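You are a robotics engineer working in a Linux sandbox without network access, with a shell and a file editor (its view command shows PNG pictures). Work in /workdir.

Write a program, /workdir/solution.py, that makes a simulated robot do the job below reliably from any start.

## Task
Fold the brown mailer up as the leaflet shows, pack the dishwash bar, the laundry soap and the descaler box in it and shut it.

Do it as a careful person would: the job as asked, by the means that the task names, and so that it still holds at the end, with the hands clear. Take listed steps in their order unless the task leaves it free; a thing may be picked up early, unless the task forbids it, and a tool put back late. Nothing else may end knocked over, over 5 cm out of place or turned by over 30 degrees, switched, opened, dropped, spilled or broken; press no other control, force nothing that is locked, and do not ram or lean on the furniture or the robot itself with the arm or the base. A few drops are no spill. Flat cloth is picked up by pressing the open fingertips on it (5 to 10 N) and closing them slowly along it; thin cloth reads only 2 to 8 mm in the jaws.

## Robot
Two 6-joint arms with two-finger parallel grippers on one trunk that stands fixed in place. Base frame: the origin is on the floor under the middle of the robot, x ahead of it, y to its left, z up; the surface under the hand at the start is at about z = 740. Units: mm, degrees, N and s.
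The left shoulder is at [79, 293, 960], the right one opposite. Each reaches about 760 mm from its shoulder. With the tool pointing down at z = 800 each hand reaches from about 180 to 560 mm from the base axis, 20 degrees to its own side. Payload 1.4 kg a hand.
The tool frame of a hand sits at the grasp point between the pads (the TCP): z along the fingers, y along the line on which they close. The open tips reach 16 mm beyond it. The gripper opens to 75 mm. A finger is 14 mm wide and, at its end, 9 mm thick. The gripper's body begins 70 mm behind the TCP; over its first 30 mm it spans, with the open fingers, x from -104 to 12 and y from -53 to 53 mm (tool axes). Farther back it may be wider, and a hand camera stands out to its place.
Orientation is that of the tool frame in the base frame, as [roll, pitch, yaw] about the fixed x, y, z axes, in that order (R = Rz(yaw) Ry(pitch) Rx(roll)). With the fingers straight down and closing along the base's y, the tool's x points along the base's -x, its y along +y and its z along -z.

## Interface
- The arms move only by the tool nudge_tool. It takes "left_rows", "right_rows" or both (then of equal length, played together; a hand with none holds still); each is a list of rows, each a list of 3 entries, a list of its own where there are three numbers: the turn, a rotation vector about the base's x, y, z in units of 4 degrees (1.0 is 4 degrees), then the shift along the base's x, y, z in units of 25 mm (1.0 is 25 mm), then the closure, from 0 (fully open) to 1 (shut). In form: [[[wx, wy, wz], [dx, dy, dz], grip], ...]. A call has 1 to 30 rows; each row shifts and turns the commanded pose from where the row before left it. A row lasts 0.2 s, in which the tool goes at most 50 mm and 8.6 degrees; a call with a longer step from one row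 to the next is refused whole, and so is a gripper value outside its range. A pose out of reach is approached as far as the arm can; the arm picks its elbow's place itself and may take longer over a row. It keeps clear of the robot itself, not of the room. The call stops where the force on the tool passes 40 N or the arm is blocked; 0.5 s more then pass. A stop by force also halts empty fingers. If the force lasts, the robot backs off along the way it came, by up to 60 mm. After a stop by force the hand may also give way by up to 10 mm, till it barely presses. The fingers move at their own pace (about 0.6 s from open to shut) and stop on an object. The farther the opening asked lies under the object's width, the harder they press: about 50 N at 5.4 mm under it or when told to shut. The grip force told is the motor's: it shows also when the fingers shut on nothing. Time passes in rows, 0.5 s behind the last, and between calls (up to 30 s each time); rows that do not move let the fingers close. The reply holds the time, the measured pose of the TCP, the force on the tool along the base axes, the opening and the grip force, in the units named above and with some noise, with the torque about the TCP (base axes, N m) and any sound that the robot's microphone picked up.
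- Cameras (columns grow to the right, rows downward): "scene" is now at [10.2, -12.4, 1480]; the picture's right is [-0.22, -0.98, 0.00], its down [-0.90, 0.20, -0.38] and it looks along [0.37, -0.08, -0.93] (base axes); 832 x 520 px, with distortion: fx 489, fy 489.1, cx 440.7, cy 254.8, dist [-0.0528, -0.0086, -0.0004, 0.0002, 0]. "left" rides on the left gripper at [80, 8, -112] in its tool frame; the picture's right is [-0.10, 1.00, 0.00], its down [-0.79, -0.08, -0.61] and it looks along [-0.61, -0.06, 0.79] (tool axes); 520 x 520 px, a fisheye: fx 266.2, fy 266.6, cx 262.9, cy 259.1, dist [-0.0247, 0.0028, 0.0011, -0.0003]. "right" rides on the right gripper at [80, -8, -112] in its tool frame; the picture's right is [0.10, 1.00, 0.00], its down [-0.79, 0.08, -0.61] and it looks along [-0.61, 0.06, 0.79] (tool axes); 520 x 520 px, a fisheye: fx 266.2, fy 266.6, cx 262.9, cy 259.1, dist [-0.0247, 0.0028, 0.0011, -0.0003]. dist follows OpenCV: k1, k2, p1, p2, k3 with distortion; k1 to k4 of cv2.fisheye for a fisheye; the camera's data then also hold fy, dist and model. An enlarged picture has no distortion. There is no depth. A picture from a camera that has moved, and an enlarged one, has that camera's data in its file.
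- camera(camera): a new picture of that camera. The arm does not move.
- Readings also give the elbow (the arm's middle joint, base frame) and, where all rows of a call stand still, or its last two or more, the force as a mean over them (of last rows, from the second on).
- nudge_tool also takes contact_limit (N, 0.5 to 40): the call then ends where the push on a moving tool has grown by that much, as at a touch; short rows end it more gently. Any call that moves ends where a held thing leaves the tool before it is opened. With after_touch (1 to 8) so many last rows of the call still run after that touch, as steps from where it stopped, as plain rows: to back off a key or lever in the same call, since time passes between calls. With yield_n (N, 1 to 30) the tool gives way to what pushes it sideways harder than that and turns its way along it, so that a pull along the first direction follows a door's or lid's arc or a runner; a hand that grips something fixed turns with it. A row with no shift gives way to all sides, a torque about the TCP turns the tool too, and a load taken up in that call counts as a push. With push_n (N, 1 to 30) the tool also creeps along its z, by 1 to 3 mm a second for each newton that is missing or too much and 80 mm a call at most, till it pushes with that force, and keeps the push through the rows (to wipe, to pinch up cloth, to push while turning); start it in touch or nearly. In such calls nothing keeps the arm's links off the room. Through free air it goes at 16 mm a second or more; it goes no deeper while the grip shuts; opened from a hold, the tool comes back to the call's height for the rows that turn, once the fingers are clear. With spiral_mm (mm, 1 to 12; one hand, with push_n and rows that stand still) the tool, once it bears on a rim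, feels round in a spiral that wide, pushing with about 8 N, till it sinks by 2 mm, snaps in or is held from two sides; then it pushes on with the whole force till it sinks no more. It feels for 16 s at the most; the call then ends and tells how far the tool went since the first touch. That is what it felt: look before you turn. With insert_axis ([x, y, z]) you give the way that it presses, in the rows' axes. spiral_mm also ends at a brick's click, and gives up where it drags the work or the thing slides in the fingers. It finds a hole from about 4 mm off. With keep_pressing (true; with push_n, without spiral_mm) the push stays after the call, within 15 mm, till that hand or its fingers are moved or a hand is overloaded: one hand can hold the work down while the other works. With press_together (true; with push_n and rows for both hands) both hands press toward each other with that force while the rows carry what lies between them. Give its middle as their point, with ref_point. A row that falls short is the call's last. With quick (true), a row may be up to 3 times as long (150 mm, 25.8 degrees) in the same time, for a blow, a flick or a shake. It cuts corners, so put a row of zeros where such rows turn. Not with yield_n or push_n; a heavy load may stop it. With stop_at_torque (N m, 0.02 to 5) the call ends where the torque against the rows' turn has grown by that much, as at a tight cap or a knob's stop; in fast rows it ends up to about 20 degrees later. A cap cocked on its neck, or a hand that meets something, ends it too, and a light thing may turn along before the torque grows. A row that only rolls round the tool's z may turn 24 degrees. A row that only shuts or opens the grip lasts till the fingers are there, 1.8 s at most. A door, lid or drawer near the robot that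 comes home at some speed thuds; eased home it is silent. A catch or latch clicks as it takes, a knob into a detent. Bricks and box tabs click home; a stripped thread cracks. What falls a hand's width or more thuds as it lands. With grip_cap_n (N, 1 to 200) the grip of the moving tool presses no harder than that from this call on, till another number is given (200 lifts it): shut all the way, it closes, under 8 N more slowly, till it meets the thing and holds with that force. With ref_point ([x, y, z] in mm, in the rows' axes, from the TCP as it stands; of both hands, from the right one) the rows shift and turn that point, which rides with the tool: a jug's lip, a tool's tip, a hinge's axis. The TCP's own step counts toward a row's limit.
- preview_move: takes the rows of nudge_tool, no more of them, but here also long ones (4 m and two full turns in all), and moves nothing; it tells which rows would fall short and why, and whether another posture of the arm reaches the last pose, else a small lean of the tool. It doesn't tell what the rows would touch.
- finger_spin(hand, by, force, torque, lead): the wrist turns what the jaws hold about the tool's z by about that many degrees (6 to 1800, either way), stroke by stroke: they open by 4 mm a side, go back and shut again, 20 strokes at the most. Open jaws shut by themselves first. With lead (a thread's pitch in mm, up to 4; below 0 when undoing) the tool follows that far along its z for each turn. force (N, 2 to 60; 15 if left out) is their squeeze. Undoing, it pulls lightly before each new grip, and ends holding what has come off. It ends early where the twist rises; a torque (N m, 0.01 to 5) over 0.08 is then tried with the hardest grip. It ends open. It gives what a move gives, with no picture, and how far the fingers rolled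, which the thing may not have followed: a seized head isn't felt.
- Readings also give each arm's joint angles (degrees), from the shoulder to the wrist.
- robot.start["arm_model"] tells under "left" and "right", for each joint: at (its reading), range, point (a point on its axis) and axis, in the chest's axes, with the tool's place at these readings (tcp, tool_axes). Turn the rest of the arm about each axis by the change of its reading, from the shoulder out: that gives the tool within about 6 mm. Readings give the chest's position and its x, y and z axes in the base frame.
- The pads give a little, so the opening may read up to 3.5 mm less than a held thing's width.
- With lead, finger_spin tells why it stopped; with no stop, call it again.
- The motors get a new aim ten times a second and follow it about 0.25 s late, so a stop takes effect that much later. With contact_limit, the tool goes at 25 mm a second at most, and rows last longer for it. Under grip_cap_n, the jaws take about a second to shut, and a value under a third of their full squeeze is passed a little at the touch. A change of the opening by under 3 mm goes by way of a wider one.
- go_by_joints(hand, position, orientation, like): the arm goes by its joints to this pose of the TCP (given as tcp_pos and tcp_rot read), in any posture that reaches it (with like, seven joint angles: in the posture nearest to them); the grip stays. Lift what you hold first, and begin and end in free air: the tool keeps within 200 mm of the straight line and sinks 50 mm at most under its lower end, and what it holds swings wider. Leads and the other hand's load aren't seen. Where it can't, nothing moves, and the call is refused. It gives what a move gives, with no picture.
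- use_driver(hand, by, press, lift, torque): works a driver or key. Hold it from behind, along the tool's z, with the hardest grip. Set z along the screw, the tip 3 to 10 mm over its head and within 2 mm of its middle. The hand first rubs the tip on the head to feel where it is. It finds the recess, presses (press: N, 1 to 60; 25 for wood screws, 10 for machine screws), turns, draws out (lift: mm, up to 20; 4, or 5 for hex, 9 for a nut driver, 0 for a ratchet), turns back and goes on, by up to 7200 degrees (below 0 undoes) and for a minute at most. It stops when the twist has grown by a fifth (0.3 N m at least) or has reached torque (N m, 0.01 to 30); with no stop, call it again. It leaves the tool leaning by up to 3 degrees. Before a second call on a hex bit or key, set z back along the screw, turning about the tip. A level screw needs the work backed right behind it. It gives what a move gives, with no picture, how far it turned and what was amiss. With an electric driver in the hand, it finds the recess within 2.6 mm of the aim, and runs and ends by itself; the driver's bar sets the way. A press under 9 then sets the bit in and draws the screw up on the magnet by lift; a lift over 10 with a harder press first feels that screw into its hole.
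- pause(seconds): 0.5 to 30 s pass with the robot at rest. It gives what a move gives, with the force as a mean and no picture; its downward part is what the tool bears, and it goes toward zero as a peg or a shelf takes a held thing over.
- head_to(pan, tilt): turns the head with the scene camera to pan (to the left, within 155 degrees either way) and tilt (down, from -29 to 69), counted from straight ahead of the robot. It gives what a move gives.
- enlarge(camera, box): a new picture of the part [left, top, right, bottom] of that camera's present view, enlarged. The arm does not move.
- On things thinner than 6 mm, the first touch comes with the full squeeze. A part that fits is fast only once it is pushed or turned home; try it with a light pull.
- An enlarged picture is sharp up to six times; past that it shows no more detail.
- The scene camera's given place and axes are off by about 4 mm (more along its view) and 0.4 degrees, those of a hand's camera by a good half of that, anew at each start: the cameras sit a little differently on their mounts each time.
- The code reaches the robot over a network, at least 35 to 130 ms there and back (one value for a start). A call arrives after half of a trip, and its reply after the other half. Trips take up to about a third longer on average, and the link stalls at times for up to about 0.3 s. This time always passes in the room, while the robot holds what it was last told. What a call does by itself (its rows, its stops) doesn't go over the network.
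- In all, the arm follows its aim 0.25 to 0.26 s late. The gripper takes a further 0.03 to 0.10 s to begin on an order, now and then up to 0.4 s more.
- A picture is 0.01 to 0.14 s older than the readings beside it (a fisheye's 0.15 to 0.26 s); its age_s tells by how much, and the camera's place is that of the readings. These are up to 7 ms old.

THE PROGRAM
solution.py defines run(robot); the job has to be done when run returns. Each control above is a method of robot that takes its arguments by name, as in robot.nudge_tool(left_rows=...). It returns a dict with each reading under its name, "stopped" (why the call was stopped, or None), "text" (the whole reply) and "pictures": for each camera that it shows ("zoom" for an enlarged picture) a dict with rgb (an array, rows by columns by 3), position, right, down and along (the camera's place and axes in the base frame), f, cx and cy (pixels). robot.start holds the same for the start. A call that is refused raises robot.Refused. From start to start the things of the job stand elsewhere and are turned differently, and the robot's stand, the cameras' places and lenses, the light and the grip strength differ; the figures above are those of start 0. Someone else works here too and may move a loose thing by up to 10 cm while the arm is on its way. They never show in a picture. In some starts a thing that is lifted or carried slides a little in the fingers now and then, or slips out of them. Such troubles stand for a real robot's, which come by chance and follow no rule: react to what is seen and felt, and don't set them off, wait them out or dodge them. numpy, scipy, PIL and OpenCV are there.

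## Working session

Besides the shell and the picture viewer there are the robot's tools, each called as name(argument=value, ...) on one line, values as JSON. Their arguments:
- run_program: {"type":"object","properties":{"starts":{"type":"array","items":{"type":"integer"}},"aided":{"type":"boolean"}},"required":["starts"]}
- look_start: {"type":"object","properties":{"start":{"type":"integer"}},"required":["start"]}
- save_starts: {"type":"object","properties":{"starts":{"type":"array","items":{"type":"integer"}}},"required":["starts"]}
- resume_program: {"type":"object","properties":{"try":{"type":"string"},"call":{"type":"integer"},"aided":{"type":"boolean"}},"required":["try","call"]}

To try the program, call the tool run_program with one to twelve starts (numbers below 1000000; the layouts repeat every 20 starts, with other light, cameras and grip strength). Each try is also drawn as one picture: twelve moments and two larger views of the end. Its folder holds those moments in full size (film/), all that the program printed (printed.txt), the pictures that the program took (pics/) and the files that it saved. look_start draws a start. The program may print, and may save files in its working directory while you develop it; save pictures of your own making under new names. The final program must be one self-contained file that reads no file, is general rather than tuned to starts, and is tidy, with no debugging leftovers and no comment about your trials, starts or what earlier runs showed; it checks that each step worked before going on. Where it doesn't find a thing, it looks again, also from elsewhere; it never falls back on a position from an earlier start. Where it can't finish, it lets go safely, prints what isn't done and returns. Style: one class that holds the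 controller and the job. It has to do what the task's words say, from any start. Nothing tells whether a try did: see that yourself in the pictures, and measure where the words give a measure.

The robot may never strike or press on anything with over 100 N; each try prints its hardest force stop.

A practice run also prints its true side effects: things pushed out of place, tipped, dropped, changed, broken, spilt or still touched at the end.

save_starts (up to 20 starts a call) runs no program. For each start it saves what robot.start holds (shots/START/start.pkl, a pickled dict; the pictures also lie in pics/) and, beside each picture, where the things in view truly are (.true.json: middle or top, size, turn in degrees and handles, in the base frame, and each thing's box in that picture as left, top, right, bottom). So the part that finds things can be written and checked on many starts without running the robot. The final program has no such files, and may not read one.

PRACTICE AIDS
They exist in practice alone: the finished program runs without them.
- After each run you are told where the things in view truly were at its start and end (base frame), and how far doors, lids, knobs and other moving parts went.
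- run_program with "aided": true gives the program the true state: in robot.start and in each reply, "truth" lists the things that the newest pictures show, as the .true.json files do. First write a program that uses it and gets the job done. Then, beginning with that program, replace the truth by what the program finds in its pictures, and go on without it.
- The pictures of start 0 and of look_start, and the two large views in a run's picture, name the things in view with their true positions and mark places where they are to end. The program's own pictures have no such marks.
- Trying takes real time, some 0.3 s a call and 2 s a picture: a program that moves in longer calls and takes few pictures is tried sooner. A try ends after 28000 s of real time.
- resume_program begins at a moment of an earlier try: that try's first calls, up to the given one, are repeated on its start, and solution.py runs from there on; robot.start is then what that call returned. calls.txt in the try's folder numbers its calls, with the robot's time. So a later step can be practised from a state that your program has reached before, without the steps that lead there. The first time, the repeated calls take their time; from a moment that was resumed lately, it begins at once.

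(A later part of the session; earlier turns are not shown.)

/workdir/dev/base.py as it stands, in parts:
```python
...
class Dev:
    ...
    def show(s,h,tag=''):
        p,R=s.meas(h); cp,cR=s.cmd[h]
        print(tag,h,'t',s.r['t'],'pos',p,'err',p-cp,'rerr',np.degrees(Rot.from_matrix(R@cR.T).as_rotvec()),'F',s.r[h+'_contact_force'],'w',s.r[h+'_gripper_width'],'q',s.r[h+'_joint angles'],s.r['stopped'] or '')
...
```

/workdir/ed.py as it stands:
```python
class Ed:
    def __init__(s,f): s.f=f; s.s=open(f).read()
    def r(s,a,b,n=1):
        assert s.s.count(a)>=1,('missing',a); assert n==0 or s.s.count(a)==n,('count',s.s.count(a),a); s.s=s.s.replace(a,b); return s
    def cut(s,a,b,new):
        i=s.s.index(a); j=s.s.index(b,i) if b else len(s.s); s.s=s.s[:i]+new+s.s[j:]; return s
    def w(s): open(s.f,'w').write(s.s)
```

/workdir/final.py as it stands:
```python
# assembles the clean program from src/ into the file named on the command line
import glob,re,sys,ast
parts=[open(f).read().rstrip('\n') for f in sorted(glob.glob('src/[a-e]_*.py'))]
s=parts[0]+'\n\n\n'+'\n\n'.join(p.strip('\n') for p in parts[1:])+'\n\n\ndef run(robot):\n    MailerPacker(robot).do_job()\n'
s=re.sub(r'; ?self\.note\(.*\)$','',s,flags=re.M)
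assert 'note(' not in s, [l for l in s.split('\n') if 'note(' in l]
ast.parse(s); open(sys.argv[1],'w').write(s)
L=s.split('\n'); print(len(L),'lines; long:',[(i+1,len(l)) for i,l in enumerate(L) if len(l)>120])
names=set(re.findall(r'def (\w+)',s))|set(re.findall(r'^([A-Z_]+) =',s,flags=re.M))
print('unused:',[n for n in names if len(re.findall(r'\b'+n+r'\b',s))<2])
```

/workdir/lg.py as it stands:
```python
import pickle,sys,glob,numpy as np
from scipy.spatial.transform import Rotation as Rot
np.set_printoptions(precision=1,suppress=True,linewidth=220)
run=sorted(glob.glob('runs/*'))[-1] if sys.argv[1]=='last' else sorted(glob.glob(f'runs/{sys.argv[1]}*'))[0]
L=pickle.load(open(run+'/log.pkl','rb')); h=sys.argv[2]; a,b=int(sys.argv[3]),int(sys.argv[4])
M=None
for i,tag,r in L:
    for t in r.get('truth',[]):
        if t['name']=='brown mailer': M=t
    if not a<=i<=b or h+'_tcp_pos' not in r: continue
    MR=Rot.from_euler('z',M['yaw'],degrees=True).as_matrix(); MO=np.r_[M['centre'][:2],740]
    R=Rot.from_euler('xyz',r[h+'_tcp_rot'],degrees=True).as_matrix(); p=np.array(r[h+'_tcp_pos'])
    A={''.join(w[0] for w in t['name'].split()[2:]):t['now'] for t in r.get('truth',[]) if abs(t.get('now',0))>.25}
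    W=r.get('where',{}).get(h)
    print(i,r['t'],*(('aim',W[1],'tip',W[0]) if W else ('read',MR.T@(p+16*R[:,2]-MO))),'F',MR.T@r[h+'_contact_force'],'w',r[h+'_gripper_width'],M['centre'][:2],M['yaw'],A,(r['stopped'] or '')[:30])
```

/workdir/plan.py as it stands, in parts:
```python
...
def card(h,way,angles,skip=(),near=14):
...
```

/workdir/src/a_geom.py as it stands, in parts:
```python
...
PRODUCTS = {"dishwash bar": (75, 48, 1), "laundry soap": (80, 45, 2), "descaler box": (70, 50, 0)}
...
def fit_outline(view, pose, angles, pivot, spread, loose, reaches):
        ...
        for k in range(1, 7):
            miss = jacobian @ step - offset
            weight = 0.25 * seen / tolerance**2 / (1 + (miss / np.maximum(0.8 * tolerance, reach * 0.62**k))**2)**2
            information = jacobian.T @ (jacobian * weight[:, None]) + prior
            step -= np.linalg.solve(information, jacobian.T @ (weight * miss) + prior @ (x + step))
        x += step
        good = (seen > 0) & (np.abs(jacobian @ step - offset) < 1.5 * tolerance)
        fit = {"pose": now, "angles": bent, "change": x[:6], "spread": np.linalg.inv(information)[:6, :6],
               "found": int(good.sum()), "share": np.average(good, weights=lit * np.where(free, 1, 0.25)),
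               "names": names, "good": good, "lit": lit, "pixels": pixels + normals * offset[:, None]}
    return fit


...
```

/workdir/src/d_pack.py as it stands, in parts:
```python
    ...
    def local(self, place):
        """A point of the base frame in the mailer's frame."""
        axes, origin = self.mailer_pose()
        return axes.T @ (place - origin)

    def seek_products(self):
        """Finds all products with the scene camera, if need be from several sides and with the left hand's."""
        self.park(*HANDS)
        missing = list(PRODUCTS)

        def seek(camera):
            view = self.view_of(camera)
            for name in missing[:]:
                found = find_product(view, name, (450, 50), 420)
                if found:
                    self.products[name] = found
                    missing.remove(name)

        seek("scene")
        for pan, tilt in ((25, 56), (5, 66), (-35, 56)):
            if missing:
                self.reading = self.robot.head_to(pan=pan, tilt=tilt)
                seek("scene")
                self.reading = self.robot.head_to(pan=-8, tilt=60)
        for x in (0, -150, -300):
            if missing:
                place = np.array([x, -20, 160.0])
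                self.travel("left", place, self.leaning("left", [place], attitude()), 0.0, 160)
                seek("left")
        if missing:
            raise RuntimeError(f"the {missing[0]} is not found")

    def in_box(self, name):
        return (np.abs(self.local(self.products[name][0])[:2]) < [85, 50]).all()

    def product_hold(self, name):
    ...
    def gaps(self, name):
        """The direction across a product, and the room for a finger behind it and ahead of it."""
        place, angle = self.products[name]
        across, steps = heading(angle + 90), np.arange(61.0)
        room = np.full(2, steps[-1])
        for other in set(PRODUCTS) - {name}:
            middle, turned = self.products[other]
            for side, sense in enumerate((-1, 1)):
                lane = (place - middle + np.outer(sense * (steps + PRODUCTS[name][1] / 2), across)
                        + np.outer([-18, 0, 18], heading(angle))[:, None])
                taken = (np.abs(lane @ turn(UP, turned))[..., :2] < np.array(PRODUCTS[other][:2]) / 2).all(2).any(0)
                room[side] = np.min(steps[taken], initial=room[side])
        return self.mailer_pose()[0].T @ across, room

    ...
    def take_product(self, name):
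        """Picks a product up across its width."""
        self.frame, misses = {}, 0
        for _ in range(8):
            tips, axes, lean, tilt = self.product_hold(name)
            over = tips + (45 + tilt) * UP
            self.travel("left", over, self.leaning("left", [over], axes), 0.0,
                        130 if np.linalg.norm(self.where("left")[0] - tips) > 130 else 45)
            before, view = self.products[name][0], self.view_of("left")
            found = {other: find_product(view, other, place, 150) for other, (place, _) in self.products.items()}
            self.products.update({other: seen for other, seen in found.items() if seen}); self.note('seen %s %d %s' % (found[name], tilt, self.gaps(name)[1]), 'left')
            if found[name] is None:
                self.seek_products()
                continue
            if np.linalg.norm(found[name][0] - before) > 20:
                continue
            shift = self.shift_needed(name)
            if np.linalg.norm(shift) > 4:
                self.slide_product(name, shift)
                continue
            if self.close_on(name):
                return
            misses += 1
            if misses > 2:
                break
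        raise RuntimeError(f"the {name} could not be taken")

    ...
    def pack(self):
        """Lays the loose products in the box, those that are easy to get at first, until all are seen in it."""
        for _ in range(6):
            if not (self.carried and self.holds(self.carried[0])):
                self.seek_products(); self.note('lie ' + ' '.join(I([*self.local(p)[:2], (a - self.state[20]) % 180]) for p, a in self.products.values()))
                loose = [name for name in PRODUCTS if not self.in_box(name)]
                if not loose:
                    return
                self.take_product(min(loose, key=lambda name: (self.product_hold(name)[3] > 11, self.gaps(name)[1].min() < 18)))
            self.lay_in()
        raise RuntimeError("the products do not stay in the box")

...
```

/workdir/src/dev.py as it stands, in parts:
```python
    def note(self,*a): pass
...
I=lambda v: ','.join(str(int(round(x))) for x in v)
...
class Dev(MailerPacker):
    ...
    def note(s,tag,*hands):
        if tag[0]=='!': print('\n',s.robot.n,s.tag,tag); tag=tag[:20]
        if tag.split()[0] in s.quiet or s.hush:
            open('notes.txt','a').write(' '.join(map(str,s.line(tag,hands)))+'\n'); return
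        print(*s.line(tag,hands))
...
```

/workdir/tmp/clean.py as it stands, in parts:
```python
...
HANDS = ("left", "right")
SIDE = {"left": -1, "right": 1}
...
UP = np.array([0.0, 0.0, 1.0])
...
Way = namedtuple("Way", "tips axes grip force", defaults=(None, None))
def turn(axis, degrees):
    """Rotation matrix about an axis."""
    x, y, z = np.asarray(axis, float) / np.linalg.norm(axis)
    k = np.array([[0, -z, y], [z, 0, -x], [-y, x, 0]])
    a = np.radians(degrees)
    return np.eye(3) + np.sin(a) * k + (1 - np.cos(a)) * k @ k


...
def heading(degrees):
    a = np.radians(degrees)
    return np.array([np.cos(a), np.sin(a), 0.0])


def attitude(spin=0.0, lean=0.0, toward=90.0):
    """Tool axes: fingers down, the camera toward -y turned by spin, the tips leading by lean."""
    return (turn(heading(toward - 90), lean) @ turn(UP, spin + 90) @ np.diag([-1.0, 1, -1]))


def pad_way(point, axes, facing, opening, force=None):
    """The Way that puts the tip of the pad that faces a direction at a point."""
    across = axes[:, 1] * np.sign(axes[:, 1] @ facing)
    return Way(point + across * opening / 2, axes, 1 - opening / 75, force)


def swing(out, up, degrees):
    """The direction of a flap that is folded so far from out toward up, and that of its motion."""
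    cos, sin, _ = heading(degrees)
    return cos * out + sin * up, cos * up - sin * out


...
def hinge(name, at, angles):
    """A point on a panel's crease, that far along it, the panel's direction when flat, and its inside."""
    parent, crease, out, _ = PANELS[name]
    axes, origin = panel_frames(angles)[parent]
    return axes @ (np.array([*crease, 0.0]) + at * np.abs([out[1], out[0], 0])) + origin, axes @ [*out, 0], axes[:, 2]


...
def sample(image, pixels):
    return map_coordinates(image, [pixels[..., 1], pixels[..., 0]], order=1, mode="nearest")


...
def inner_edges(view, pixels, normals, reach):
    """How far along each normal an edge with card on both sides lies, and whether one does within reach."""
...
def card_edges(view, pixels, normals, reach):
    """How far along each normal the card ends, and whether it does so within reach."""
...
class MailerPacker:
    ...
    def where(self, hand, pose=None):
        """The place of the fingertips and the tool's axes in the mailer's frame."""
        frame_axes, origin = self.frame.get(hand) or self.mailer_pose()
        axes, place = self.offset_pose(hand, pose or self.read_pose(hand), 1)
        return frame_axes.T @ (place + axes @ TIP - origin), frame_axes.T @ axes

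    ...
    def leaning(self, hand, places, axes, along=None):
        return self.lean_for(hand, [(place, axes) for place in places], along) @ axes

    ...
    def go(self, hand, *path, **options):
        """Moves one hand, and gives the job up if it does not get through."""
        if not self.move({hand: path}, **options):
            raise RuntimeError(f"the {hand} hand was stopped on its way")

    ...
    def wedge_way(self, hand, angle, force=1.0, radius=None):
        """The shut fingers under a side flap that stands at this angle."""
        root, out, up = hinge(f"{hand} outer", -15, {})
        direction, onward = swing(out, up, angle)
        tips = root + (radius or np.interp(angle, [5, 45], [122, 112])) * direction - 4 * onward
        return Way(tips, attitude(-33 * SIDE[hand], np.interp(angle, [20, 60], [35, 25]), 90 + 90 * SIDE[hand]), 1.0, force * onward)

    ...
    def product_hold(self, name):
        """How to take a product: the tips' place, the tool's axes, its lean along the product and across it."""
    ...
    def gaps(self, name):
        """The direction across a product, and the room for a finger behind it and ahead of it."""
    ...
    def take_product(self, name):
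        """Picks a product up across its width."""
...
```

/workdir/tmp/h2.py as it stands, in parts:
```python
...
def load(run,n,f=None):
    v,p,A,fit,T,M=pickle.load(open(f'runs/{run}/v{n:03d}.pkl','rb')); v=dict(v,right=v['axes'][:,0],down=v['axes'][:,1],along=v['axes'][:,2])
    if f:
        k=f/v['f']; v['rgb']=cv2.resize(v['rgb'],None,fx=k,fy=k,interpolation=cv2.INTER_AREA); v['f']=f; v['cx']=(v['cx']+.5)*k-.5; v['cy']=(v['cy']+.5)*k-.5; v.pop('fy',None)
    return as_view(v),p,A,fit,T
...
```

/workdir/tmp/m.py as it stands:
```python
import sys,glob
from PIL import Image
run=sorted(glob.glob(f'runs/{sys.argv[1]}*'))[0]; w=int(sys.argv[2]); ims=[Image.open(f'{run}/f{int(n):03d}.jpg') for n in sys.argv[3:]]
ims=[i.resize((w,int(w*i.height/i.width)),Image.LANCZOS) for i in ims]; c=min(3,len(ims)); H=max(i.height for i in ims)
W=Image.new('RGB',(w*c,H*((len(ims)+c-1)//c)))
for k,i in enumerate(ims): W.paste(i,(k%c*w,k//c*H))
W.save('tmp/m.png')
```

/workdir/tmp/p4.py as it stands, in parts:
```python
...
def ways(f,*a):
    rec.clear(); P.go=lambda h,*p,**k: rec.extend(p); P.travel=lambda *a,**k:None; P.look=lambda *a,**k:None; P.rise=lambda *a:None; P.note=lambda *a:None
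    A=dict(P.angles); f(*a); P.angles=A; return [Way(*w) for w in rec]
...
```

```bash
cd /workdir && ls runs | tail -12; ls runs/124_start31; grep -n -i "slip\|left the tool\|thud" runs/124_start31/calls.txt | cut -c1-260 | head -20; echo; grep -n -i "slip\|left the tool\|thud" runs/124_start34/calls.txt | cut -c1-260 | head -20; cat notes.py | head -30
```

```text
121_start37
121_start59
122_start37
123_start25
124_start26
124_start27
124_start31
124_start33
124_start34
124_start35
124_start38
124_start57
calls.txt
f003.jpg
f009.jpg
f011.jpg
f013.jpg
f019.jpg
f021.jpg
f023.jpg
f028.jpg
f037.jpg
f042.jpg
f048.jpg
f066.jpg
f069.jpg
f075.jpg
f093.jpg
f096.jpg
f102.jpg
f120.jpg
f123.jpg
f125.jpg
f132.jpg
f135.jpg
f139.jpg
f151.jpg
f155.jpg
f157.jpg
f163.jpg
f176.jpg
f179.jpg
f185.jpg
f200.jpg
f203.jpg
f209.jpg
f224.jpg
f227.jpg
f233.jpg
f248.jpg
f251.jpg
f257.jpg
f272.jpg
f275.jpg
f294.jpg
f296.jpg
f302.jpg
f326.jpg
f329.jpg
f347.jpg
f349.jpg
f355.jpg
f382.jpg
f395.jpg
f418.jpg
f424.jpg
f437.jpg
f458.jpg
f471.jpg
f473.jpg
f478.jpg
f490.jpg
f492.jpg
f498.jpg
f516.jpg
f520.jpg
f555.jpg
f557.jpg
film
film.png
log.pkl
mark_front.txt
mark_lbe.txt
mark_left.txt
mark_lfe.txt
mark_lid.txt
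mark_packed.txt
mark_rbe.txt
mark_ready.txt
mark_rfe.txt
mark_right.txt
mark_second.txt
mark_shut.txt
mark_start.txt
mark_stood.txt
mark_tuck.txt
mark_wl.txt
mark_wr.txt
mark_z.txt
notes.txt
pics
printed.txt
solution.py
v003.pkl
v009.pkl
v011.pkl
v013.pkl
v019.pkl
v021.pkl
v023.pkl
v028.pkl
v037.pkl
v042.pkl
v048.pkl
v066.pkl
v069.pkl
v075.pkl
v093.pkl
v096.pkl
v102.pkl
v120.pkl
v123.pkl
v125.pkl
v132.pkl
v135.pkl
v139.pkl
v151.pkl
v155.pkl
v157.pkl
v163.pkl
v176.pkl
v179.pkl
v185.pkl
v200.pkl
v203.pkl
v209.pkl
v224.pkl
v227.pkl
v233.pkl
v248.pkl
v251.pkl
v257.pkl
v272.pkl
v275.pkl
v294.pkl
v296.pkl
v302.pkl
v326.pkl
v329.pkl
v347.pkl
v349.pkl
v355.pkl
v382.pkl
v395.pkl
v418.pkl
v424.pkl
v437.pkl
v458.pkl
v471.pkl
v473.pkl
v478.pkl
v490.pkl
v492.pkl
v498.pkl
v516.pkl
v520.pkl
v555.pkl
v557.pkl

import sys,glob,re
run=sorted(glob.glob(f'runs/{sys.argv[1]}*start{sys.argv[2]}'))[0]; a,b=int(sys.argv[3]),int(sys.argv[4]); pat=sys.argv[5] if len(sys.argv)>5 else '.'
for l in open(run+'/notes.txt'):
    m=re.search(r'\d+',re.sub(r'^MARK \w+','',l))
    if m and a<=int(m[0])<=b and re.search(pat,l):
        if l.startswith('  look') and pat=='.': l=' '.join(l.split()[:7])+'\n'
        print(l[:230],end='')
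```

```bash
cd /workdir && python3 lg.py 124_start31 left 408 420 | cut -c1-200; echo; python3 lg.py 124_start34 left 390 400 | cut -c1-200; python3 - <<'E'
import pickle
for r,a,b in (('124_start31',411,417),('124_start34',392,398)):
    L=pickle.load(open(f'runs/{r}/log.pkl','rb'))
    print(type(L),len(L))
    for i in range(a,b):
        e=L[i]
        if isinstance(e,dict): print(i,{k:(str(v)[:120]) for k,v in e.items() if k in('stopped','t','left_gripper_width','left_finger_force')})
        else: print(i,str(e)[:300])
E
```

```text
409 623.0 aim [-315.5  -68.5   29.5] tip [-314.1  -68.2   29.8] F [ 1.2 -0.1  1. ] w 64.9 [342.0, -111.0] -112.0 {'lfe': 89.6, 'low': 89.6, 'lwt': 80.4, 'liw': 98.8} 
410 624.0 aim [-315.5  -68.5   11.5] tip [-313.6  -68.8   12. ] F [0.2 0.1 1.6] w 64.9 [342.0, -111.0] -112.0 {'lfe': 89.6, 'low': 89.6, 'lwt': 80.4, 'liw': 98.8} 
411 624.8 aim [-315.5  -68.5    0.5] tip [-313.4  -69.6    3.7] F [ 0.3  0.7 10. ] w 64.9 [342.0, -111.0] -112.0 {'lfe': 89.6, 'low': 89.6, 'liw': 98.8, 'lwt': 80.4} 
412 625.6 aim [-315.5  -68.5    6.2] tip [-313.2  -69.9    5.5] F [ 0.6  0.6 -0.6] w 64.9 [342.0, -111.0] -112.0 {'lfe': 89.6, 'low': 89.6, 'liw': 98.8, 'lwt': 80.4} 
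413 627.5 aim [-315.5  -68.5    6.2] tip [-313.6  -69.5    6. ] F [ 0.4  0.1 -0.3] w 44.2 [342.0, -111.0] -112.0 {'lfe': 89.6, 'low': 89.6, 'liw': 98.8, 'lwt': 80.4} 
414 628.7 aim [-315.5  -68.5   46.2] tip [-312.6  -69.6   44.1] F [-0.7 -1.2 -1.1] w 44.2 [342.0, -111.0] -112.0 {'lfe': 89.6, 'low': 89.6, 'lwt': 80.4, 'liw': 98.8} 
415 630.3 read [-310.2  -55.5  113.6] F [-0.5 -1.4  0. ] w 11.7 [342.0, -111.0] -112.0 {'lwt': 80.4, 'lfe': 89.6, 'low': 89.6, 'liw': 98.8, 'lbe': 89.6} stopped in row 2 (left hand): 
416 631.3 aim [-312.6  -69.6  110. ] tip [-312.   -69.   109.9] F [-0.3 -0.1 -0.6] w 0.0 [342.0, -111.0] -112.0 {'lwt': 80.4, 'lfe': 89.6, 'low': 89.6, 'liw': 98.8, 'lbe': 89.6} 
417 635.2 aim [ -1.   -3.  101.1] tip [ -0.7  -4.3 104. ] F [1.5 1.9 0.7] w 0.0 [342.0, -111.0] -112.0 {'fw': 86.3, 'bw': 87.1, 'lwt': 80.4, 'rwt': 80.4, 'liw': 98.8, 'riw': 98.8, 'low': 89.6, 'lfe': 
419 636.4 aim [ -2.1  -2.  103.5] tip [ -1.4  -2.1 103.7] F [-1.8 -1.7 -0.5] w 0.0 [342.0, -111.0] -112.0 {'fw': 86.3, 'bw': 87.1, 'lwt': 80.4, 'rwt': 80.4, 'liw': 98.8, 'riw': 98.8, 'low': 89.6, 'lfe
420 637.2 aim [ -1.4  -2.1 103.7] tip [ -1.4  -2.2 103.8] F [-1.  -1.8  0.1] w 0.0 [342.0, -111.0] -112.0 {'fw': 86.3, 'bw': 87.1, 'lwt': 80.4, 'rwt': 80.4, 'liw': 98.8, 'riw': 98.8, 'low': 89.6, 'lfe

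390 585.6 aim [-368.    24.7   11.5] tip [-369.2   26.2   10.2] F [0.3 0.  1.1] w 67.9 [350.0, -98.0] -112.0 {'low': 89.6, 'lbe': 89.6, 'lwt': 92.8, 'liw': 86.5, 'lfe': 89.6} 
391 586.4 aim [-368.    24.7    0.5] tip [-369.6   26.2    3. ] F [1.  0.5 5. ] w 67.9 [350.0, -98.0] -112.0 {'low': 89.6, 'lbe': 89.6, 'lwt': 92.8, 'liw': 86.5} 
392 587.2 aim [-368.    24.7    5.5] tip [-369.5   26.2    4.3] F [ 0.4 -1.2  0.3] w 67.9 [350.0, -98.0] -112.0 {'low': 89.6, 'lbe': 89.6, 'lwt': 92.8, 'liw': 86.5} 
393 589.0 aim [-368.    24.7    5.5] tip [-370.    25.6    4.5] F [ 0.5 -0.2 -0.5] w 46.8 [350.0, -98.0] -112.0 {'low': 89.6, 'lbe': 89.6, 'lwt': 92.8, 'liw': 86.5} 
394 590.1 aim [-368.    24.7   45.5] tip [-369.4   26.3   40.4] F [-0.9 -0.2 -2.1] w 46.7 [350.0, -98.0] -112.0 {'low': 89.6, 'lbe': 89.6, 'lwt': 92.8, 'liw': 86.5} 
395 591.2 aim [-369.4   26.3  110. ] tip [-368.    25.4  108.8] F [-0.7  4.5 -0.4] w 42.2 [350.0, -98.0] -112.0 {'lwt': 92.8, 'low': 89.6, 'lbe': 89.6, 'liw': 86.5} 
396 592.3 read [-338.    24.3  109.6] F [-0.5 -4.3 -1.1] w 17.6 [350.0, -98.0] -112.0 {'lwt': 92.8, 'low': 89.6, 'lbe': 89.6, 'liw': 86.5, 'lfe': 89.6} stopped in row 3 (left hand): 
397 597.4 aim [ 56.   -3.  104.5] tip [ 56.9  -1.6 106.4] F [-0.2 -0.5  1.3] w 0.1 [350.0, -98.0] -112.0 {'rwt': 91.5, 'riw': 87.9, 'row': 89.5, 'rfe': 89.6, 'fw': 86.2, 'bw': 88.1, 'rlw': 89.6, 'l': 
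399 598.4 aim [ 55.9  -1.8 104.1] tip [ 56.8  -0.5 104.9] F [-1.8 -1.4  0.4] w 0.1 [350.0, -98.0] -112.0 {'rwt': 91.5, 'riw': 87.9, 'row': 89.5, 'rfe': 89.6, 'fw': 86.2, 'bw': 88.1, 'rlw': 89.6, 'l': 
400 599.2 aim [ 56.8  -0.5 104.9] tip [ 57.7   0.9 105.5] F [-1.  -2.3 -0.6] w 0.1 [350.0, -98.0] -112.0 {'rwt': 91.5, 'riw': 87.9, 'row': 89.5, 'rfe': 89.6, 'fw': 86.2, 'bw': 88.1, 'rlw': 89.6, 'l': 
<class 'list'> 559
411 (412, 'nudge_tool', {'stopped': None, 'text': "t: 625.6\nleft_tcp_pos: [406.8, 195.1, 763.3]\nleft_tcp_rot: [-178.6, 16.7, -103.5]\nleft_contact_force: [0.3, -0.8, -0.6]\nleft_moment: [0.02, -0.01, 0.05]\nleft_gripper_width: 64.9\nleft_finger_force: 0.1\nleft_joint angles: [17.8, 34.7, 0.0, 110.9, 3
412 (413, 'nudge_tool', {'stopped': None, 'text': "t: 627.5\nleft_tcp_pos: [407.3, 195.3, 763.8]\nleft_tcp_rot: [-178.6, 16.7, -103.7]\nleft_contact_force: [0.0, -0.4, -0.3]\nleft_mean force: [0.02, -0.13, -0.21]\nleft_moment: [-0.01, -0.01, 0.0]\nleft_gripper_width: 44.2\nleft_finger_force: 26.0\nleft_
413 (414, 'nudge_tool', {'stopped': None, 'text': "t: 628.7\nleft_tcp_pos: [406.5, 194.5, 802.2]\nleft_tcp_rot: [-178.8, 16.7, -103.8]\nleft_contact_force: [-0.9, 1.1, -1.1]\nleft_moment: [-0.02, -0.02, -0.03]\nleft_gripper_width: 44.2\nleft_finger_force: 26.7\nleft_joint angles: [17.9, 29.6, 0.0, 108.4
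414 (415, 'nudge_tool', {'stopped': 'stopped in row 2 (left hand): the held thing left the tool; the commanded pose is now the measured one', 'text': "t: 630.3\nleft_tcp_pos: [405.2, 193.0, 868.9]\nleft_tcp_rot: [-178.3, 16.7, -103.8]\nleft_contact_force: [-1.1, 1.0, 0.0]\nleft_moment: [0.04, -0.01, -0.
415 (416, 'nudge_tool', {'stopped': None, 'text': "t: 631.3\nleft_tcp_pos: [406.0, 193.9, 868.4]\nleft_tcp_rot: [-178.5, 16.7, -103.7]\nleft_contact_force: [0.0, 0.3, -0.6]\nleft_moment: [0.05, -0.02, 0.02]\nleft_gripper_width: 0.0\nleft_finger_force: 42.0\nleft_joint angles: [18.0, 22.7, 0.0, 101.8, 55
416 (417, 'nudge_tool', {'stopped': None, 'text': "t: 635.2\nleft_tcp_pos: [335.9, -112.0, 863.4]\nleft_tcp_rot: [-179.0, 18.9, 155.6]\nleft_contact_force: [1.2, -2.1, 0.7]\nleft_moment: [0.04, 0.0, 0.0]\nleft_gripper_width: 0.0\nleft_finger_force: 42.3\nleft_joint angles: [56.7, 46.9, 0.0, 64.6, 51.8, 
<class 'list'> 555
392 (393, 'nudge_tool', {'stopped': None, 'text': "t: 589.0\nleft_tcp_pos: [513.5, 229.2, 761.4]\nleft_tcp_rot: [179.6, 16.1, -79.4]\nleft_contact_force: [-0.4, -0.4, -0.5]\nleft_mean force: [-0.78, -0.18, 0.68]\nleft_moment: [-0.03, 0.04, 0.01]\nleft_gripper_width: 46.8\nleft_finger_force: 27.2\nleft_j
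393 (394, 'nudge_tool', {'stopped': None, 'text': "t: 590.1\nleft_tcp_pos: [513.7, 228.5, 797.5]\nleft_tcp_rot: [179.4, 16.1, -79.6]\nleft_contact_force: [0.1, 0.9, -2.1]\nleft_moment: [0.01, -0.01, -0.02]\nleft_gripper_width: 46.7\nleft_finger_force: 26.9\nleft_joint angles: [9.3, 52.8, 0.0, 68.7, 64.8
394 (395, 'nudge_tool', {'stopped': None, 'text': "t: 591.2\nleft_tcp_pos: [511.7, 227.6, 866.1]\nleft_tcp_rot: [179.9, 16.0, -79.8]\nleft_contact_force: [4.4, -1.0, -0.4]\nleft_moment: [0.01, -0.03, 0.05]\nleft_gripper_width: 42.2\nleft_finger_force: 0.1\nleft_joint angles: [9.5, 47.7, 0.0, 62.0, 75.9,
395 (396, 'nudge_tool', {'stopped': 'stopped in row 3 (left hand): the held thing left the tool; the commanded pose is now the measured one', 'text': "t: 592.3\nleft_tcp_pos: [499.4, 202.2, 865.1]\nleft_tcp_rot: [179.9, 14.8, -87.0]\nleft_contact_force: [-3.8, 2.1, -1.1]\nleft_moment: [-0.04, -0.04, 0.0
396 (397, 'nudge_tool', {'stopped': None, 'text': "t: 597.4\nleft_tcp_pos: [323.6, -147.5, 864.3]\nleft_tcp_rot: [-168.6, 16.1, 162.4]\nleft_contact_force: [-0.4, 0.4, 1.3]\nleft_moment: [0.0, 0.03, 0.03]\nleft_gripper_width: 0.1\nleft_finger_force: 0.0\nleft_joint angles: [56.9, 49.4, 0.0, 61.0, 50.0, 
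397 (398, 'camera', {'stopped': None, 'text': 'taken', 'taken': '', 'truth': [{'name': 'brown mailer', 'centre': [350.0, -98.0, 741.0], 'size': [216.0, 133.0, 3.0], 'yaw': -112.0, 'tilt': 0, 'foot_top_z': [740.0, 743.0]}, {'name': 'dishwash bar', 'centre': [516.0, 223.0, 752.0], 'size': [75.0, 48.0, 17.
```

```bash
cd /workdir && cp -r src tmp/src_124 && cat > tmp/e.py <<'E'
from ed import Ed
Ed('src/a_geom.py').r('''    ridge = np.where(card[:, at - 10] & card[:, at + 10] & (busy[:, at] >= np.maximum(busy[:, at - 1], busy[:, at + 1])), ridge, 0)
''','''    peak = busy[:, at] >= np.maximum(busy[:, at - 1], busy[:, at + 1])
    ridge = np.where(card[:, at - 10] & card[:, at + 10] & peak, ridge, 0)
''').r('''        lit = sum(sample(view[key], pixels + off * normals) for key, off in (("black", 4), ("black", -4), ("grey", -4))) < 0.5
''','''        lit = sum(sample(view[key], pixels + off * normals)
                  for key, off in (("black", 4), ("black", -4), ("grey", -4))) < 0.5
''').r('''        offset, seen = np.where(free, card_edges(view, pixels, normals, reach), inner_edges(view, pixels, normals, reach))
''','''        offset, seen = np.where(free, card_edges(view, pixels, normals, reach),
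                                inner_edges(view, pixels, normals, reach))
''').r('''CREASING_PLACE = (315.0, -58.0)               # x and yaw of the blank while its wings and back wall are folded
WORK_PLACE = (368.0, -98.0)                   # x and yaw at which the hands reach the front wall and the sides
PACKING_PLACE = (352.0, -88.0, -112.0)        # x, y and yaw of the box while it is packed and shut
''','''CREASING_PLACE = (315.0, -58.0)              # x and yaw of the blank while its wings and back wall are folded
WORK_PLACE = (368.0, -98.0)                  # x and yaw at which the hands reach the front wall and the sides
PACKING_PLACE = (352.0, -88.0, -112.0)       # x, y and yaw of the box while it is packed and shut
''').r('''    return (turn(heading(toward - 90), lean) @ turn(UP, spin + 90) @ np.diag([-1.0, 1, -1]))''','''    return turn(heading(toward - 90), lean) @ turn(UP, spin + 90) @ np.diag([-1.0, 1, -1])''').r(''', "pixels": pixels + normals * offset[:, None]}''',''', "pixels": pixels + normals * offset[:, None]}''').w()
Ed('src/b_ctrl.py').r('''            n = max(max(np.linalg.norm(w) / min(8.0, step / 3), np.linalg.norm(d) / step) for w, d, _, _ in legs.values())
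''','''            n = max(max(np.linalg.norm(w) / min(8.0, step / 3), np.linalg.norm(d) / step)
                    for w, d, _, _ in legs.values())
''').r('''        others = [{"lid": lid, "tuck": tuck} for lid, tuck in ((94, 86), (77, 98), (55, 75), (35, 70), (15, 68), (-5, 68), (-5, 0))]
''','''        others = [{"lid": lid, "tuck": tuck}
                  for lid, tuck in ((94, 86), (77, 98), (55, 75), (35, 70), (15, 68), (-5, 68), (-5, 0))]
''').w()
Ed('src/c_job.py').r('''        for tips, spin, lean in (((50 * s, 110, 120), 0, 10), ((120 * s, 150, 80), 45 * s, 15), ((90 * s, 90, 90), -35 * s, 0)):
''','''        for tips, spin, lean in (((50 * s, 110, 120), 0, 10), ((120 * s, 150, 80), 45 * s, 15),
                                 ((90 * s, 90, 90), -35 * s, 0)):
''').r('''            ways = {hand: [turn(UP, yaw * f) @ spots[hand] + shift * f**0.6 for f in np.linspace(0, 1, 5)] for hand in HANDS}
            axes = {hand: self.leaning(hand, ways[hand] + [ways[hand][k] + 70 * UP for k in (0, -1)], square @ attitude()) for hand in HANDS}
''','''            ways = {hand: [turn(UP, yaw * f) @ spot + shift * f**0.6 for f in np.linspace(0, 1, 5)]
                    for hand, spot in spots.items()}
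            axes = {hand: self.leaning(hand, way + [way[0] + 70 * UP, way[-1] + 70 * UP], square @ attitude())
                    for hand, way in ways.items()}
''').r('''            point = root + direction * length - np.interp(angle, [first, 75], [hold, 11]) * (UP if angle < 90 else direction)
''','''            below_edge = np.interp(angle, [first, 75], [hold, 11]) * (UP if angle < 90 else direction)
            point = root + direction * length - below_edge
''').r('''        self.go("right", *map(way, np.linspace(angle, 86, 6), (-2, -2, -2, -1, 0, 0), (-6, -3, -1, 0, 0, 0)), step=15); self.note('rest %d'%angle,'right')
''','''        self.go("right", *map(way, np.linspace(angle, 86, 6), (-2, -2, -2, -1, 0, 0), (-6, -3, -1, 0, 0, 0)), step=15); self.note('rest %d'%angle,'right')
''').r('''            wall = self.angles[end] + (force > 0) * np.interp(angle, [-10, 20, 100, 150], [0, 1, 1, 0]) * max(0, 86 - self.angles[end])
            root, out, up = hinge(name, 95 * sense, {end: wall})
''','''            raised = (force > 0) * np.interp(angle, [-10, 20, 100, 150], [0, 1, 1, 0]) * max(0, 86 - self.angles[end])
            root, out, up = hinge(name, 95 * sense, {end: self.angles[end] + raised})
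''').r('''            tips = root + np.interp(angle, [50, 90], [46, 42]) * direction - (gap + max(0, -20 * axes[:, 2] @ onward)) * onward
''','''            behind = gap + max(0, -20 * axes[:, 2] @ onward)
            tips = root + np.interp(angle, [50, 90], [46, 42]) * direction - behind * onward
''').r('''        root, out, up = hinge(f"{hand} outer", -15, {})
        direction, onward = swing(out, up, angle)
        tips = root + (radius or np.interp(angle, [5, 45], [122, 112])) * direction - 4 * onward
        return Way(tips, attitude(-33 * SIDE[hand], np.interp(angle, [20, 60], [35, 25]), 90 + 90 * SIDE[hand]), 1.0, force * onward)
''','''        root, out, up = hinge(f"{hand} outer", -15, {})
        direction, onward = swing(out, up, angle)
        tips = root + (radius or np.interp(angle, [5, 45], [122, 112])) * direction - 4 * onward
        axes = attitude(-33 * SIDE[hand], np.interp(angle, [20, 60], [35, 25]), 90 + 90 * SIDE[hand])
        return Way(tips, axes, 1.0, force * onward)
''').r('''        self.go(hand, *(self.wedge_way(hand, angle, 0) for angle in (60, 40, 25)), self.wedge_way(hand, 20, 0, 160), step=25)
''','''        way = partial(self.wedge_way, hand)
        self.go(hand, way(60, 0), way(40, 0), way(25, 0), way(20, 0, 160), step=25)
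''').r('''        for inward, height, lean, force in ((38, 66, 20, 3), (28, 62, 20, 5), (24, 55, 15, 6), (21, 46, 8, 6), (22, 30, 0, 3), (26, 14, 0, 0)):
''','''        for inward, height, lean, force in ((38, 66, 20, 3), (28, 62, 20, 5), (24, 55, 15, 6),
                                            (21, 46, 8, 6), (22, 30, 0, 3), (26, 14, 0, 0)):
''').w()
Ed('src/d_pack.py').r('''                self.take_product(min(loose, key=lambda name: (self.product_hold(name)[3] > 11, self.gaps(name)[1].min() < 18)))
''','''                self.take_product(min(loose, key=self.awkwardness))
''').r('''    def pack(self):
''','''    def awkwardness(self, name):
        """Whether a product lies far out, and whether it lies close beside another."""
        return self.product_hold(name)[3] > 11, self.gaps(name)[1].min() < 18

    def pack(self):
''').r('''        self.go("right", *(way(a, 76, 0) for a in (-10, -30)), way(-30, 150, 0), step=25)''','''        self.go("right", way(-10, 76, 0), way(-30, 76, 0), way(-30, 150, 0), step=25)''').r('''            return Way(tips, axes @ turn([1, 0, 0], -90) @ attitude(90, -9, 0), grip, push * swing(heading(90), UP, -lid)[0])
''','''            tool = axes @ turn([1, 0, 0], -90) @ attitude(90, -9, 0)
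            return Way(tips, tool, grip, push * swing(heading(90), UP, -lid)[0])
''').r('''        ways = [way(lid, tuck, force=3) for lid, tuck in ((51, 95), (55, 103), (60, 109), (65, 111), (70, 109), (75, 105))]
''','''        ways = [way(lid, tuck, force=3)
                for lid, tuck in ((51, 95), (55, 103), (60, 109), (65, 111), (70, 109), (75, 105))]
''').r('''            return pad_way(origin + axes @ [0, 210, -above], tool, heading(-90), 75, force * (axes[:, 2] - 0.3 * heading(90)))
''','''            push = force * (axes[:, 2] - 0.3 * heading(90))
            return pad_way(origin + axes @ [0, 210, -above], tool, heading(-90), 75, push)
''').w()
Ed('src/e_main.py').r('''                      (f"roll and lock the {hand} wall", finish, {f"{hand} outer": 90, f"{hand} top": 85, f"{hand} inner": 95}, None)]
''','''                      (f"roll and lock the {hand} wall", finish,
                       {f"{hand} outer": 90, f"{hand} top": 85, f"{hand} inner": 95}, None)]
''').r('''        ways = [{name: before[name] + share * (goal[name] - before[name]) for name in goal} for share in (0, 0.33, 0.67, 1) if goal]
''','''        ways = [{name: before[name] + share * (goal[name] - before[name]) for name in goal}
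                for share in (0, 0.33, 0.67, 1) if goal]
''').w()
E
python3 tmp/e.py && python3 final.py tmp/clean.py; grep -n '"names"\|"good"\|"lit"\|"pixels"' src/*.py dev/*.py | cut -c1-160; grep -n "seek_products\|self.products" src/dev.py dev/x1.py | cut -c1-200; cat dev/x1.py | head -60
```

```text
1728 lines; long: [(1043, 123)]
unused: ['run', '__init__']
src/a_geom.py:333:               "names": names, "good": good, "lit": lit, "pixels": pixels + normals * offset[:, None]}
STEPS='wr wl z start front lfe lbe rfe rbe stood right second left packed lid tuck shut'.split()
import sys
LOUD=ARGS.get('loud','').split(','); LAST=ARGS.get('last','shut')
def main(d):
    d.quiet=('look','touch'); d.hush=True
    if not d.key: d.get_ready(); d.mark('ready')
    if 'back' in d.settled: d.angles['back']=87.
    at=d.key.split(':')[1] if d.key else 'ready'
    for tag,step in list(zip(STEPS,d.steps()))[STEPS.index(at)+1 if at!='ready' else 0:STEPS.index(LAST)+1]:
        d.hush=tag not in LOUD; d.tag=tag
        d.attempt(*step[1:]); d.mark(tag)
```

```bash
cd /workdir && grep -n "'names'\|'good'\|'lit'\|'pixels'" src/*.py dev/*.py *.py tmp/m.py | cut -c1-140; sed -n 1,200p src/dev.py | cut -c1-220; sed -n 1043p tmp/clean.py
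```

```text
src/dev.py:24:        for p,g,l in zip(fit['pixels'],fit['good'],fit['lit']):
solution.py:1725:        for p,g,l in zip(fit['pixels'],fit['good'],fit['lit']):
    def note(self,*a): pass
import pickle, base64, zlib
np.set_printoptions(precision=1,suppress=True,linewidth=220)
I=lambda v: ','.join(str(int(round(x))) for x in v)
class Spy:
    def __init__(s,robot,n0=0): s.r=robot; s.n=n0; s.start=robot.start; s.Refused=robot.Refused; s.truth={}; s.log=[]; s.eat(robot.start)
    def eat(s,r):
        for t in r.get('truth',[]): s.truth[t['name']]=dict(t,n=s.n)
    def __getattr__(s,k):
        def f(**kw):
            r=getattr(s.r,k)(**kw); s.n+=1; s.eat(r); s.log.append((s.n,k,{a:b for a,b in r.items() if a not in('pictures','arm_model')}))
            if r.get('stopped'): open('notes.txt','a').write(f"STOP {s.n} {r['stopped'][:200]}\n"); print('(stop',s.n,'slid' if 'left the tool' in r['stopped'] else r['stopped'][11:50],end=') ')
            for l in r['text'].split('\n'):
                if 'out of reach' in l: print('(SHORT',s.n,l[:5],l[l.find('(row'):][:90],end=') ')
                if 'sound' in l.lower() or 'click' in l or 'thud' in l: print('(',s.n,l[:60],end=') ')
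            return r
        return f
def draw(view,pose,angles,fit=None,k=1.5):
    im=cv2.resize(np.asarray(view['rgb']),None,fx=k,fy=k,interpolation=cv2.INTER_CUBIC); F=panel_frames(angles)
    for n,(V,_,_) in RIMS.items():
        r,o=F[n]; u=(project(view,(V@r.T+o)@pose[0].T+pose[1])+.5)*k-.5
        cv2.polylines(im,[np.round(np.clip(u,-4000,4000)*8).astype(np.int32)],True,(0,255,255),1,cv2.LINE_AA,3)
    if fit:
        for p,g,l in zip(fit['pixels'],fit['good'],fit['lit']):
            if l: cv2.circle(im,tuple(np.round((p+.5)*k-.5).astype(int).tolist()),1,(0,0,255) if g else (255,0,0),-1)
    return im
KEEP=('state','covariance','angles','aim','grip','frame','mount','tip_shift')
class Dev(MailerPacker):
    def __init__(s,robot,saved=None):
        if saved is None: super().__init__(Spy(robot)); return
        D=pickle.loads(zlib.decompress(base64.b64decode(saved))); s.robot=Spy(robot,D.pop('n')); s.reading=D.pop('reading'); s.robot.start=dict(robot.start,arm_model=D.pop('arm_model')); s.__dict__.update(dict(settled=se
    def mark(s,name):
        D={k:v for k,v in s.__dict__.items() if k not in('robot','reading')}; D.update(n=s.robot.n,arm_model=s.robot.start['arm_model'],reading={k:v for k,v in s.reading.items() if k not in('pictures','truth','text')})
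        open(f'mark_{name}.txt','w').write(f'{s.robot.n} '+base64.b64encode(zlib.compress(pickle.dumps(D))).decode()); s.summary(name)
    def summary(s,name):
        T=s.true_angles(); keys={'wr':['right wing'],'wl':['left wing'],'z':['back','lid'],'start':['front'],'front':['front'],'lfe':['left front ear'],'lbe':['left back ear'],'rfe':['right front ear'],'rbe':['right back
        print(f'[{name}',s.robot.n,*['%.0f/%.0f'%(s.angles.get(k,0),T.get(k,-1)) for k in keys],end='] ' if s.hush else ']\n'); open('notes.txt','a').write(f'MARK {name} {s.robot.n} {s.tr(True)}\n')
    last={}; tag=''

    def tr(s,full=False):
        T=s.robot.truth; M=T.get('brown mailer',{}); now={''.join(w[0] for w in n.split()[2:]):round(t['now']) for n,t in T.items() if 'now' in t}
        now['M']=(*map(round,M.get('centre',[0,0])[:2]),round(M.get('yaw',0)),M.get('tilt'))
        A=' '.join(f'{k}={v}'.replace(', ',',') for k,v in now.items() if (v if full else v!=s.last.get(k,0))); s.last=now
        return A
    quiet=()
    def note(s,tag,*hands):
        if tag[0]=='!': print('\n',s.robot.n,s.tag,tag); tag=tag[:20]
        if tag.split()[0] in s.quiet or s.hush:
            open('notes.txt','a').write(' '.join(map(str,s.line(tag,hands)))+'\n'); return
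        print(*s.line(tag,hands))
    hush=False
    def line(s,tag,hands):
        return (s.robot.n,tag,*[f"{h[0]}:{I(s.where(h)[0])} lag{I(s.lag(h))} F{I(s.mailer_pose()[0].T@s.reading[h+'_contact_force'])} w{s.reading[h+'_gripper_width']}" for h in hands],s.tr())
    cheat=False
    def true_angles(s):
        N={'front':'front wall','back':'back wall','lid':'lid','tuck':'tuck flap'}
        for h in HANDS: N.update({f'{h} back ear':f'{h} back ear',f'{h} front ear':f'{h} front ear',f'{h} wing':f'{h} lid wing',f'{h} outer':f'{h} outer wall',f'{h} top':f'{h} wall top',f'{h} inner':f'{h} inner wall'})
        return {k:s.a(v) for k,v in N.items() if s.a(v) is not None}
    def absorb(s,camera,view,slack,loose=None,others=()):
        if s.cheat: s.angles.update(s.true_angles()); loose={n:1. for n in s.angles}
        p=s.mailer_pose(); A=dict(s.angles); f=super().absorb(camera,view,slack,loose,others)
        pickle.dump(({k:v for k,v in view.items() if k not in('light','brown','red','busy','black','grey')},p,A,f,s.true_angles(),s.robot.truth.get('brown mailer')),open(f'v{s.robot.n:03d}.pkl','wb'))
        if f is None: print('(nofit',s.robot.n,camera[0],end=') '); cv2.imwrite(f'f{s.robot.n:03d}.jpg',draw(view,p,A)[...,::-1]); return f
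        cv2.imwrite(f'f{s.robot.n:03d}.jpg',draw(view,f['pose'],f['angles'],f)[...,::-1])
        print(file=open('notes.txt','a') if 'look' in s.quiet else None,*('  look',s.robot.n,camera,f['found'],'%.2f'%f['share'],'M',I(s.state[18:]),' '.join(''.join(w[0] for w in n.split())+'=%.0f'%a for n,a in s.angles
        return f
    def touch_down(s,hand,place,axes,depth=15.):
        z=super().touch_down(hand,place,axes,depth)
        if 'touch' not in s.quiet: print('  touch',hand,np.array(place,float),'%.1f'%(z-place[2]),'lean %.0f'%np.degrees(np.arccos(-axes[2,2])),'Fz',s.reading[hand+'_contact_force'][2])
        return z
    def find_fingertips(s,hand,view):
        r=super().find_fingertips(hand,view)
        if not r: print('(notips',hand,end=') ')
        return r
    def shot(s,P=(0,0,40),half=200):
        v=s.view_of('scene'); R,t=s.mailer_pose(); c=R@np.array(P,float)+t
        s.enlarged('scene',v,[c+[0,half,0],c-[0,half,0]],0)
    def send(s,poses,step=45.,restarts=4,moving=None,**o):
        r=super().send(poses,step,restarts,moving,**o); W={}
        for h in HANDS:
            R,t=s.frame.get(h) or s.mailer_pose(); a,p=s.offset_pose(h,s.aim[h],1); W[h]=(s.where(h)[0],R.T@(p+a@TIP-t))
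        s.robot.log[-1][2]['where']=W; return r
    def inspect(s,*o):
        super().inspect(*o); T=s.true_angles(); bad={n:(round(a),round(T[n])) for n,a in s.angles.items() if abs(a-T.get(n,a))>4 and not(a>70 and n[-3:] in('top','ner','ear') and abs(a-T[n])<15)}
        if bad: open('notes.txt','a').write(f'inspect {s.robot.n} seen/true {bad}\n')
    def a(s,n): return s.robot.truth.get('brown mailer '+n,{}).get('now')
    def done(s): pickle.dump(s.robot.log,open('log.pkl','wb'))
            return Way(root + 63 * swing(out, up, angle)[0] + rotation @ lever, rotation @ axes, None, np.array([0, y, z]))
```

```bash
cd /workdir && cat build.py; cat > tmp/e.py <<'E'
from ed import Ed
Ed('src/a_geom.py').r('''weights=lit * np.where(free, 1, 0.25)),
               "names": names, "good": good, "lit": lit, "pixels": pixels + normals * offset[:, None]}''','''weights=lit * np.where(free, 1, 0.25))}''').w()
Ed('src/c_job.py').r('''            return Way(root + 63 * swing(out, up, angle)[0] + rotation @ lever, rotation @ axes, None, np.array([0, y, z]))
''','''            hold = root + 63 * swing(out, up, angle)[0] + rotation @ lever
            return Way(hold, rotation @ axes, None, np.array([0, y, z]))
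''').w()
Ed('src/d_pack.py').r('''        """Finds all products with the scene camera, if need be from several sides and with the left hand's."""
''','''        """Finds the products with the scene camera, if need be from several sides and with the left hand's.

        Gives the names of those that do not show.
        """
''').r('''                seek("left")
        if missing:
            raise RuntimeError(f"the {missing[0]} is not found")

    def in_box(self, name):
        return (np.abs(self.local(self.products[name][0])[:2]) < [85, 50]).all()
''','''                seek("left")
        return missing

    def in_box(self, name):
        """Whether a product was in the box when it was last seen."""
        return name in self.products and (np.abs(self.local(self.products[name][0])[:2]) < [85, 50]).all()
''').r('''        for other in set(PRODUCTS) - {name}:
            middle''','''        for other in set(self.products) - {name}:
            middle''').cut('''                self.seek_products(); self.note('lie ''','''                self.take_product(min''','''                missing = self.seek_products(); self.note('lie ' + ' '.join(I([*self.local(p)[:2], (a - self.state[20]) % 180]) for p, a in self.products.values()))
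                loose = [name for name in PRODUCTS if not self.in_box(name)]
                if not loose:
                    return
                shown = [name for name in loose if name not in missing]
                if not shown:
                    raise RuntimeError(f"the {loose[0]} is not found")
''').r('''self.take_product(min(loose, key''','''self.take_product(min(shown, key''').r('''            if found[name] is None:
                self.seek_products()
                continue
''','''            if found[name] is None:
                if name in self.seek_products():
                    break
                continue
''').w()
E
python3 tmp/e.py; sed -n '/def pack/,/# Shutting/p' src/d_pack.py | cut -c1-130
```

```text
import sys,glob,os
# build.py experiment [run:mark ...]
s=''.join(open(f).read() for f in sorted(glob.glob('src/[a-x]_*.py')))+open('src/dev.py').read()
saved={}
ARGS=dict(a.split('=') for a in sys.argv[2:] if '=' in a)
for a in sys.argv[2:]:
    if '=' in a: continue
    r,m=a.split(':'); run=sorted(glob.glob(f'runs/{r}*'))[0]; n,b=open(f'{run}/mark_{m}.txt').read().split(); saved[a]=b; print('resume',os.path.basename(run),n)
s+=f'\nSAVED={saved!r}\nARGS={ARGS!r}\n'+open(f'dev/{sys.argv[1]}.py').read()+'''
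def run(robot):
    key=None
    if SAVED:
        def off(k):
            r=pickle.loads(zlib.decompress(base64.b64decode(SAVED[k])))['reading']
            return abs(r['t']-robot.start['t'])+sum(np.abs(np.array(r[h+'_tcp_pos'])-robot.start[h+'_tcp_pos']).sum() for h in HANDS)
        key=min(SAVED,key=off)
    d=Dev(robot,SAVED.get(key)); d.key=key
    try: main(d)
    except RuntimeError as e: print('GAVE UP',e); d.note('end',*HANDS)
    finally: d.done()
'''
open('solution.py','w').write(s); compile(s,'s','exec')
    def pack(self):
        """Lays the loose products in the box, those that are easy to get at first, until all are seen in it."""
        for _ in range(6):
            if not (self.carried and self.holds(self.carried[0])):
                missing = self.seek_products(); self.note('lie ' + ' '.join(I([*self.local(p)[:2], (a - self.state[20]) % 180]) fo
                loose = [name for name in PRODUCTS if not self.in_box(name)]
                if not loose:
                    return
                shown = [name for name in loose if name not in missing]
                if not shown:
                    raise RuntimeError(f"the {loose[0]} is not found")
                self.take_product(min(shown, key=self.awkwardness))
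            self.lay_in()
        raise RuntimeError("the products do not stay in the box")

    # Shutting
```

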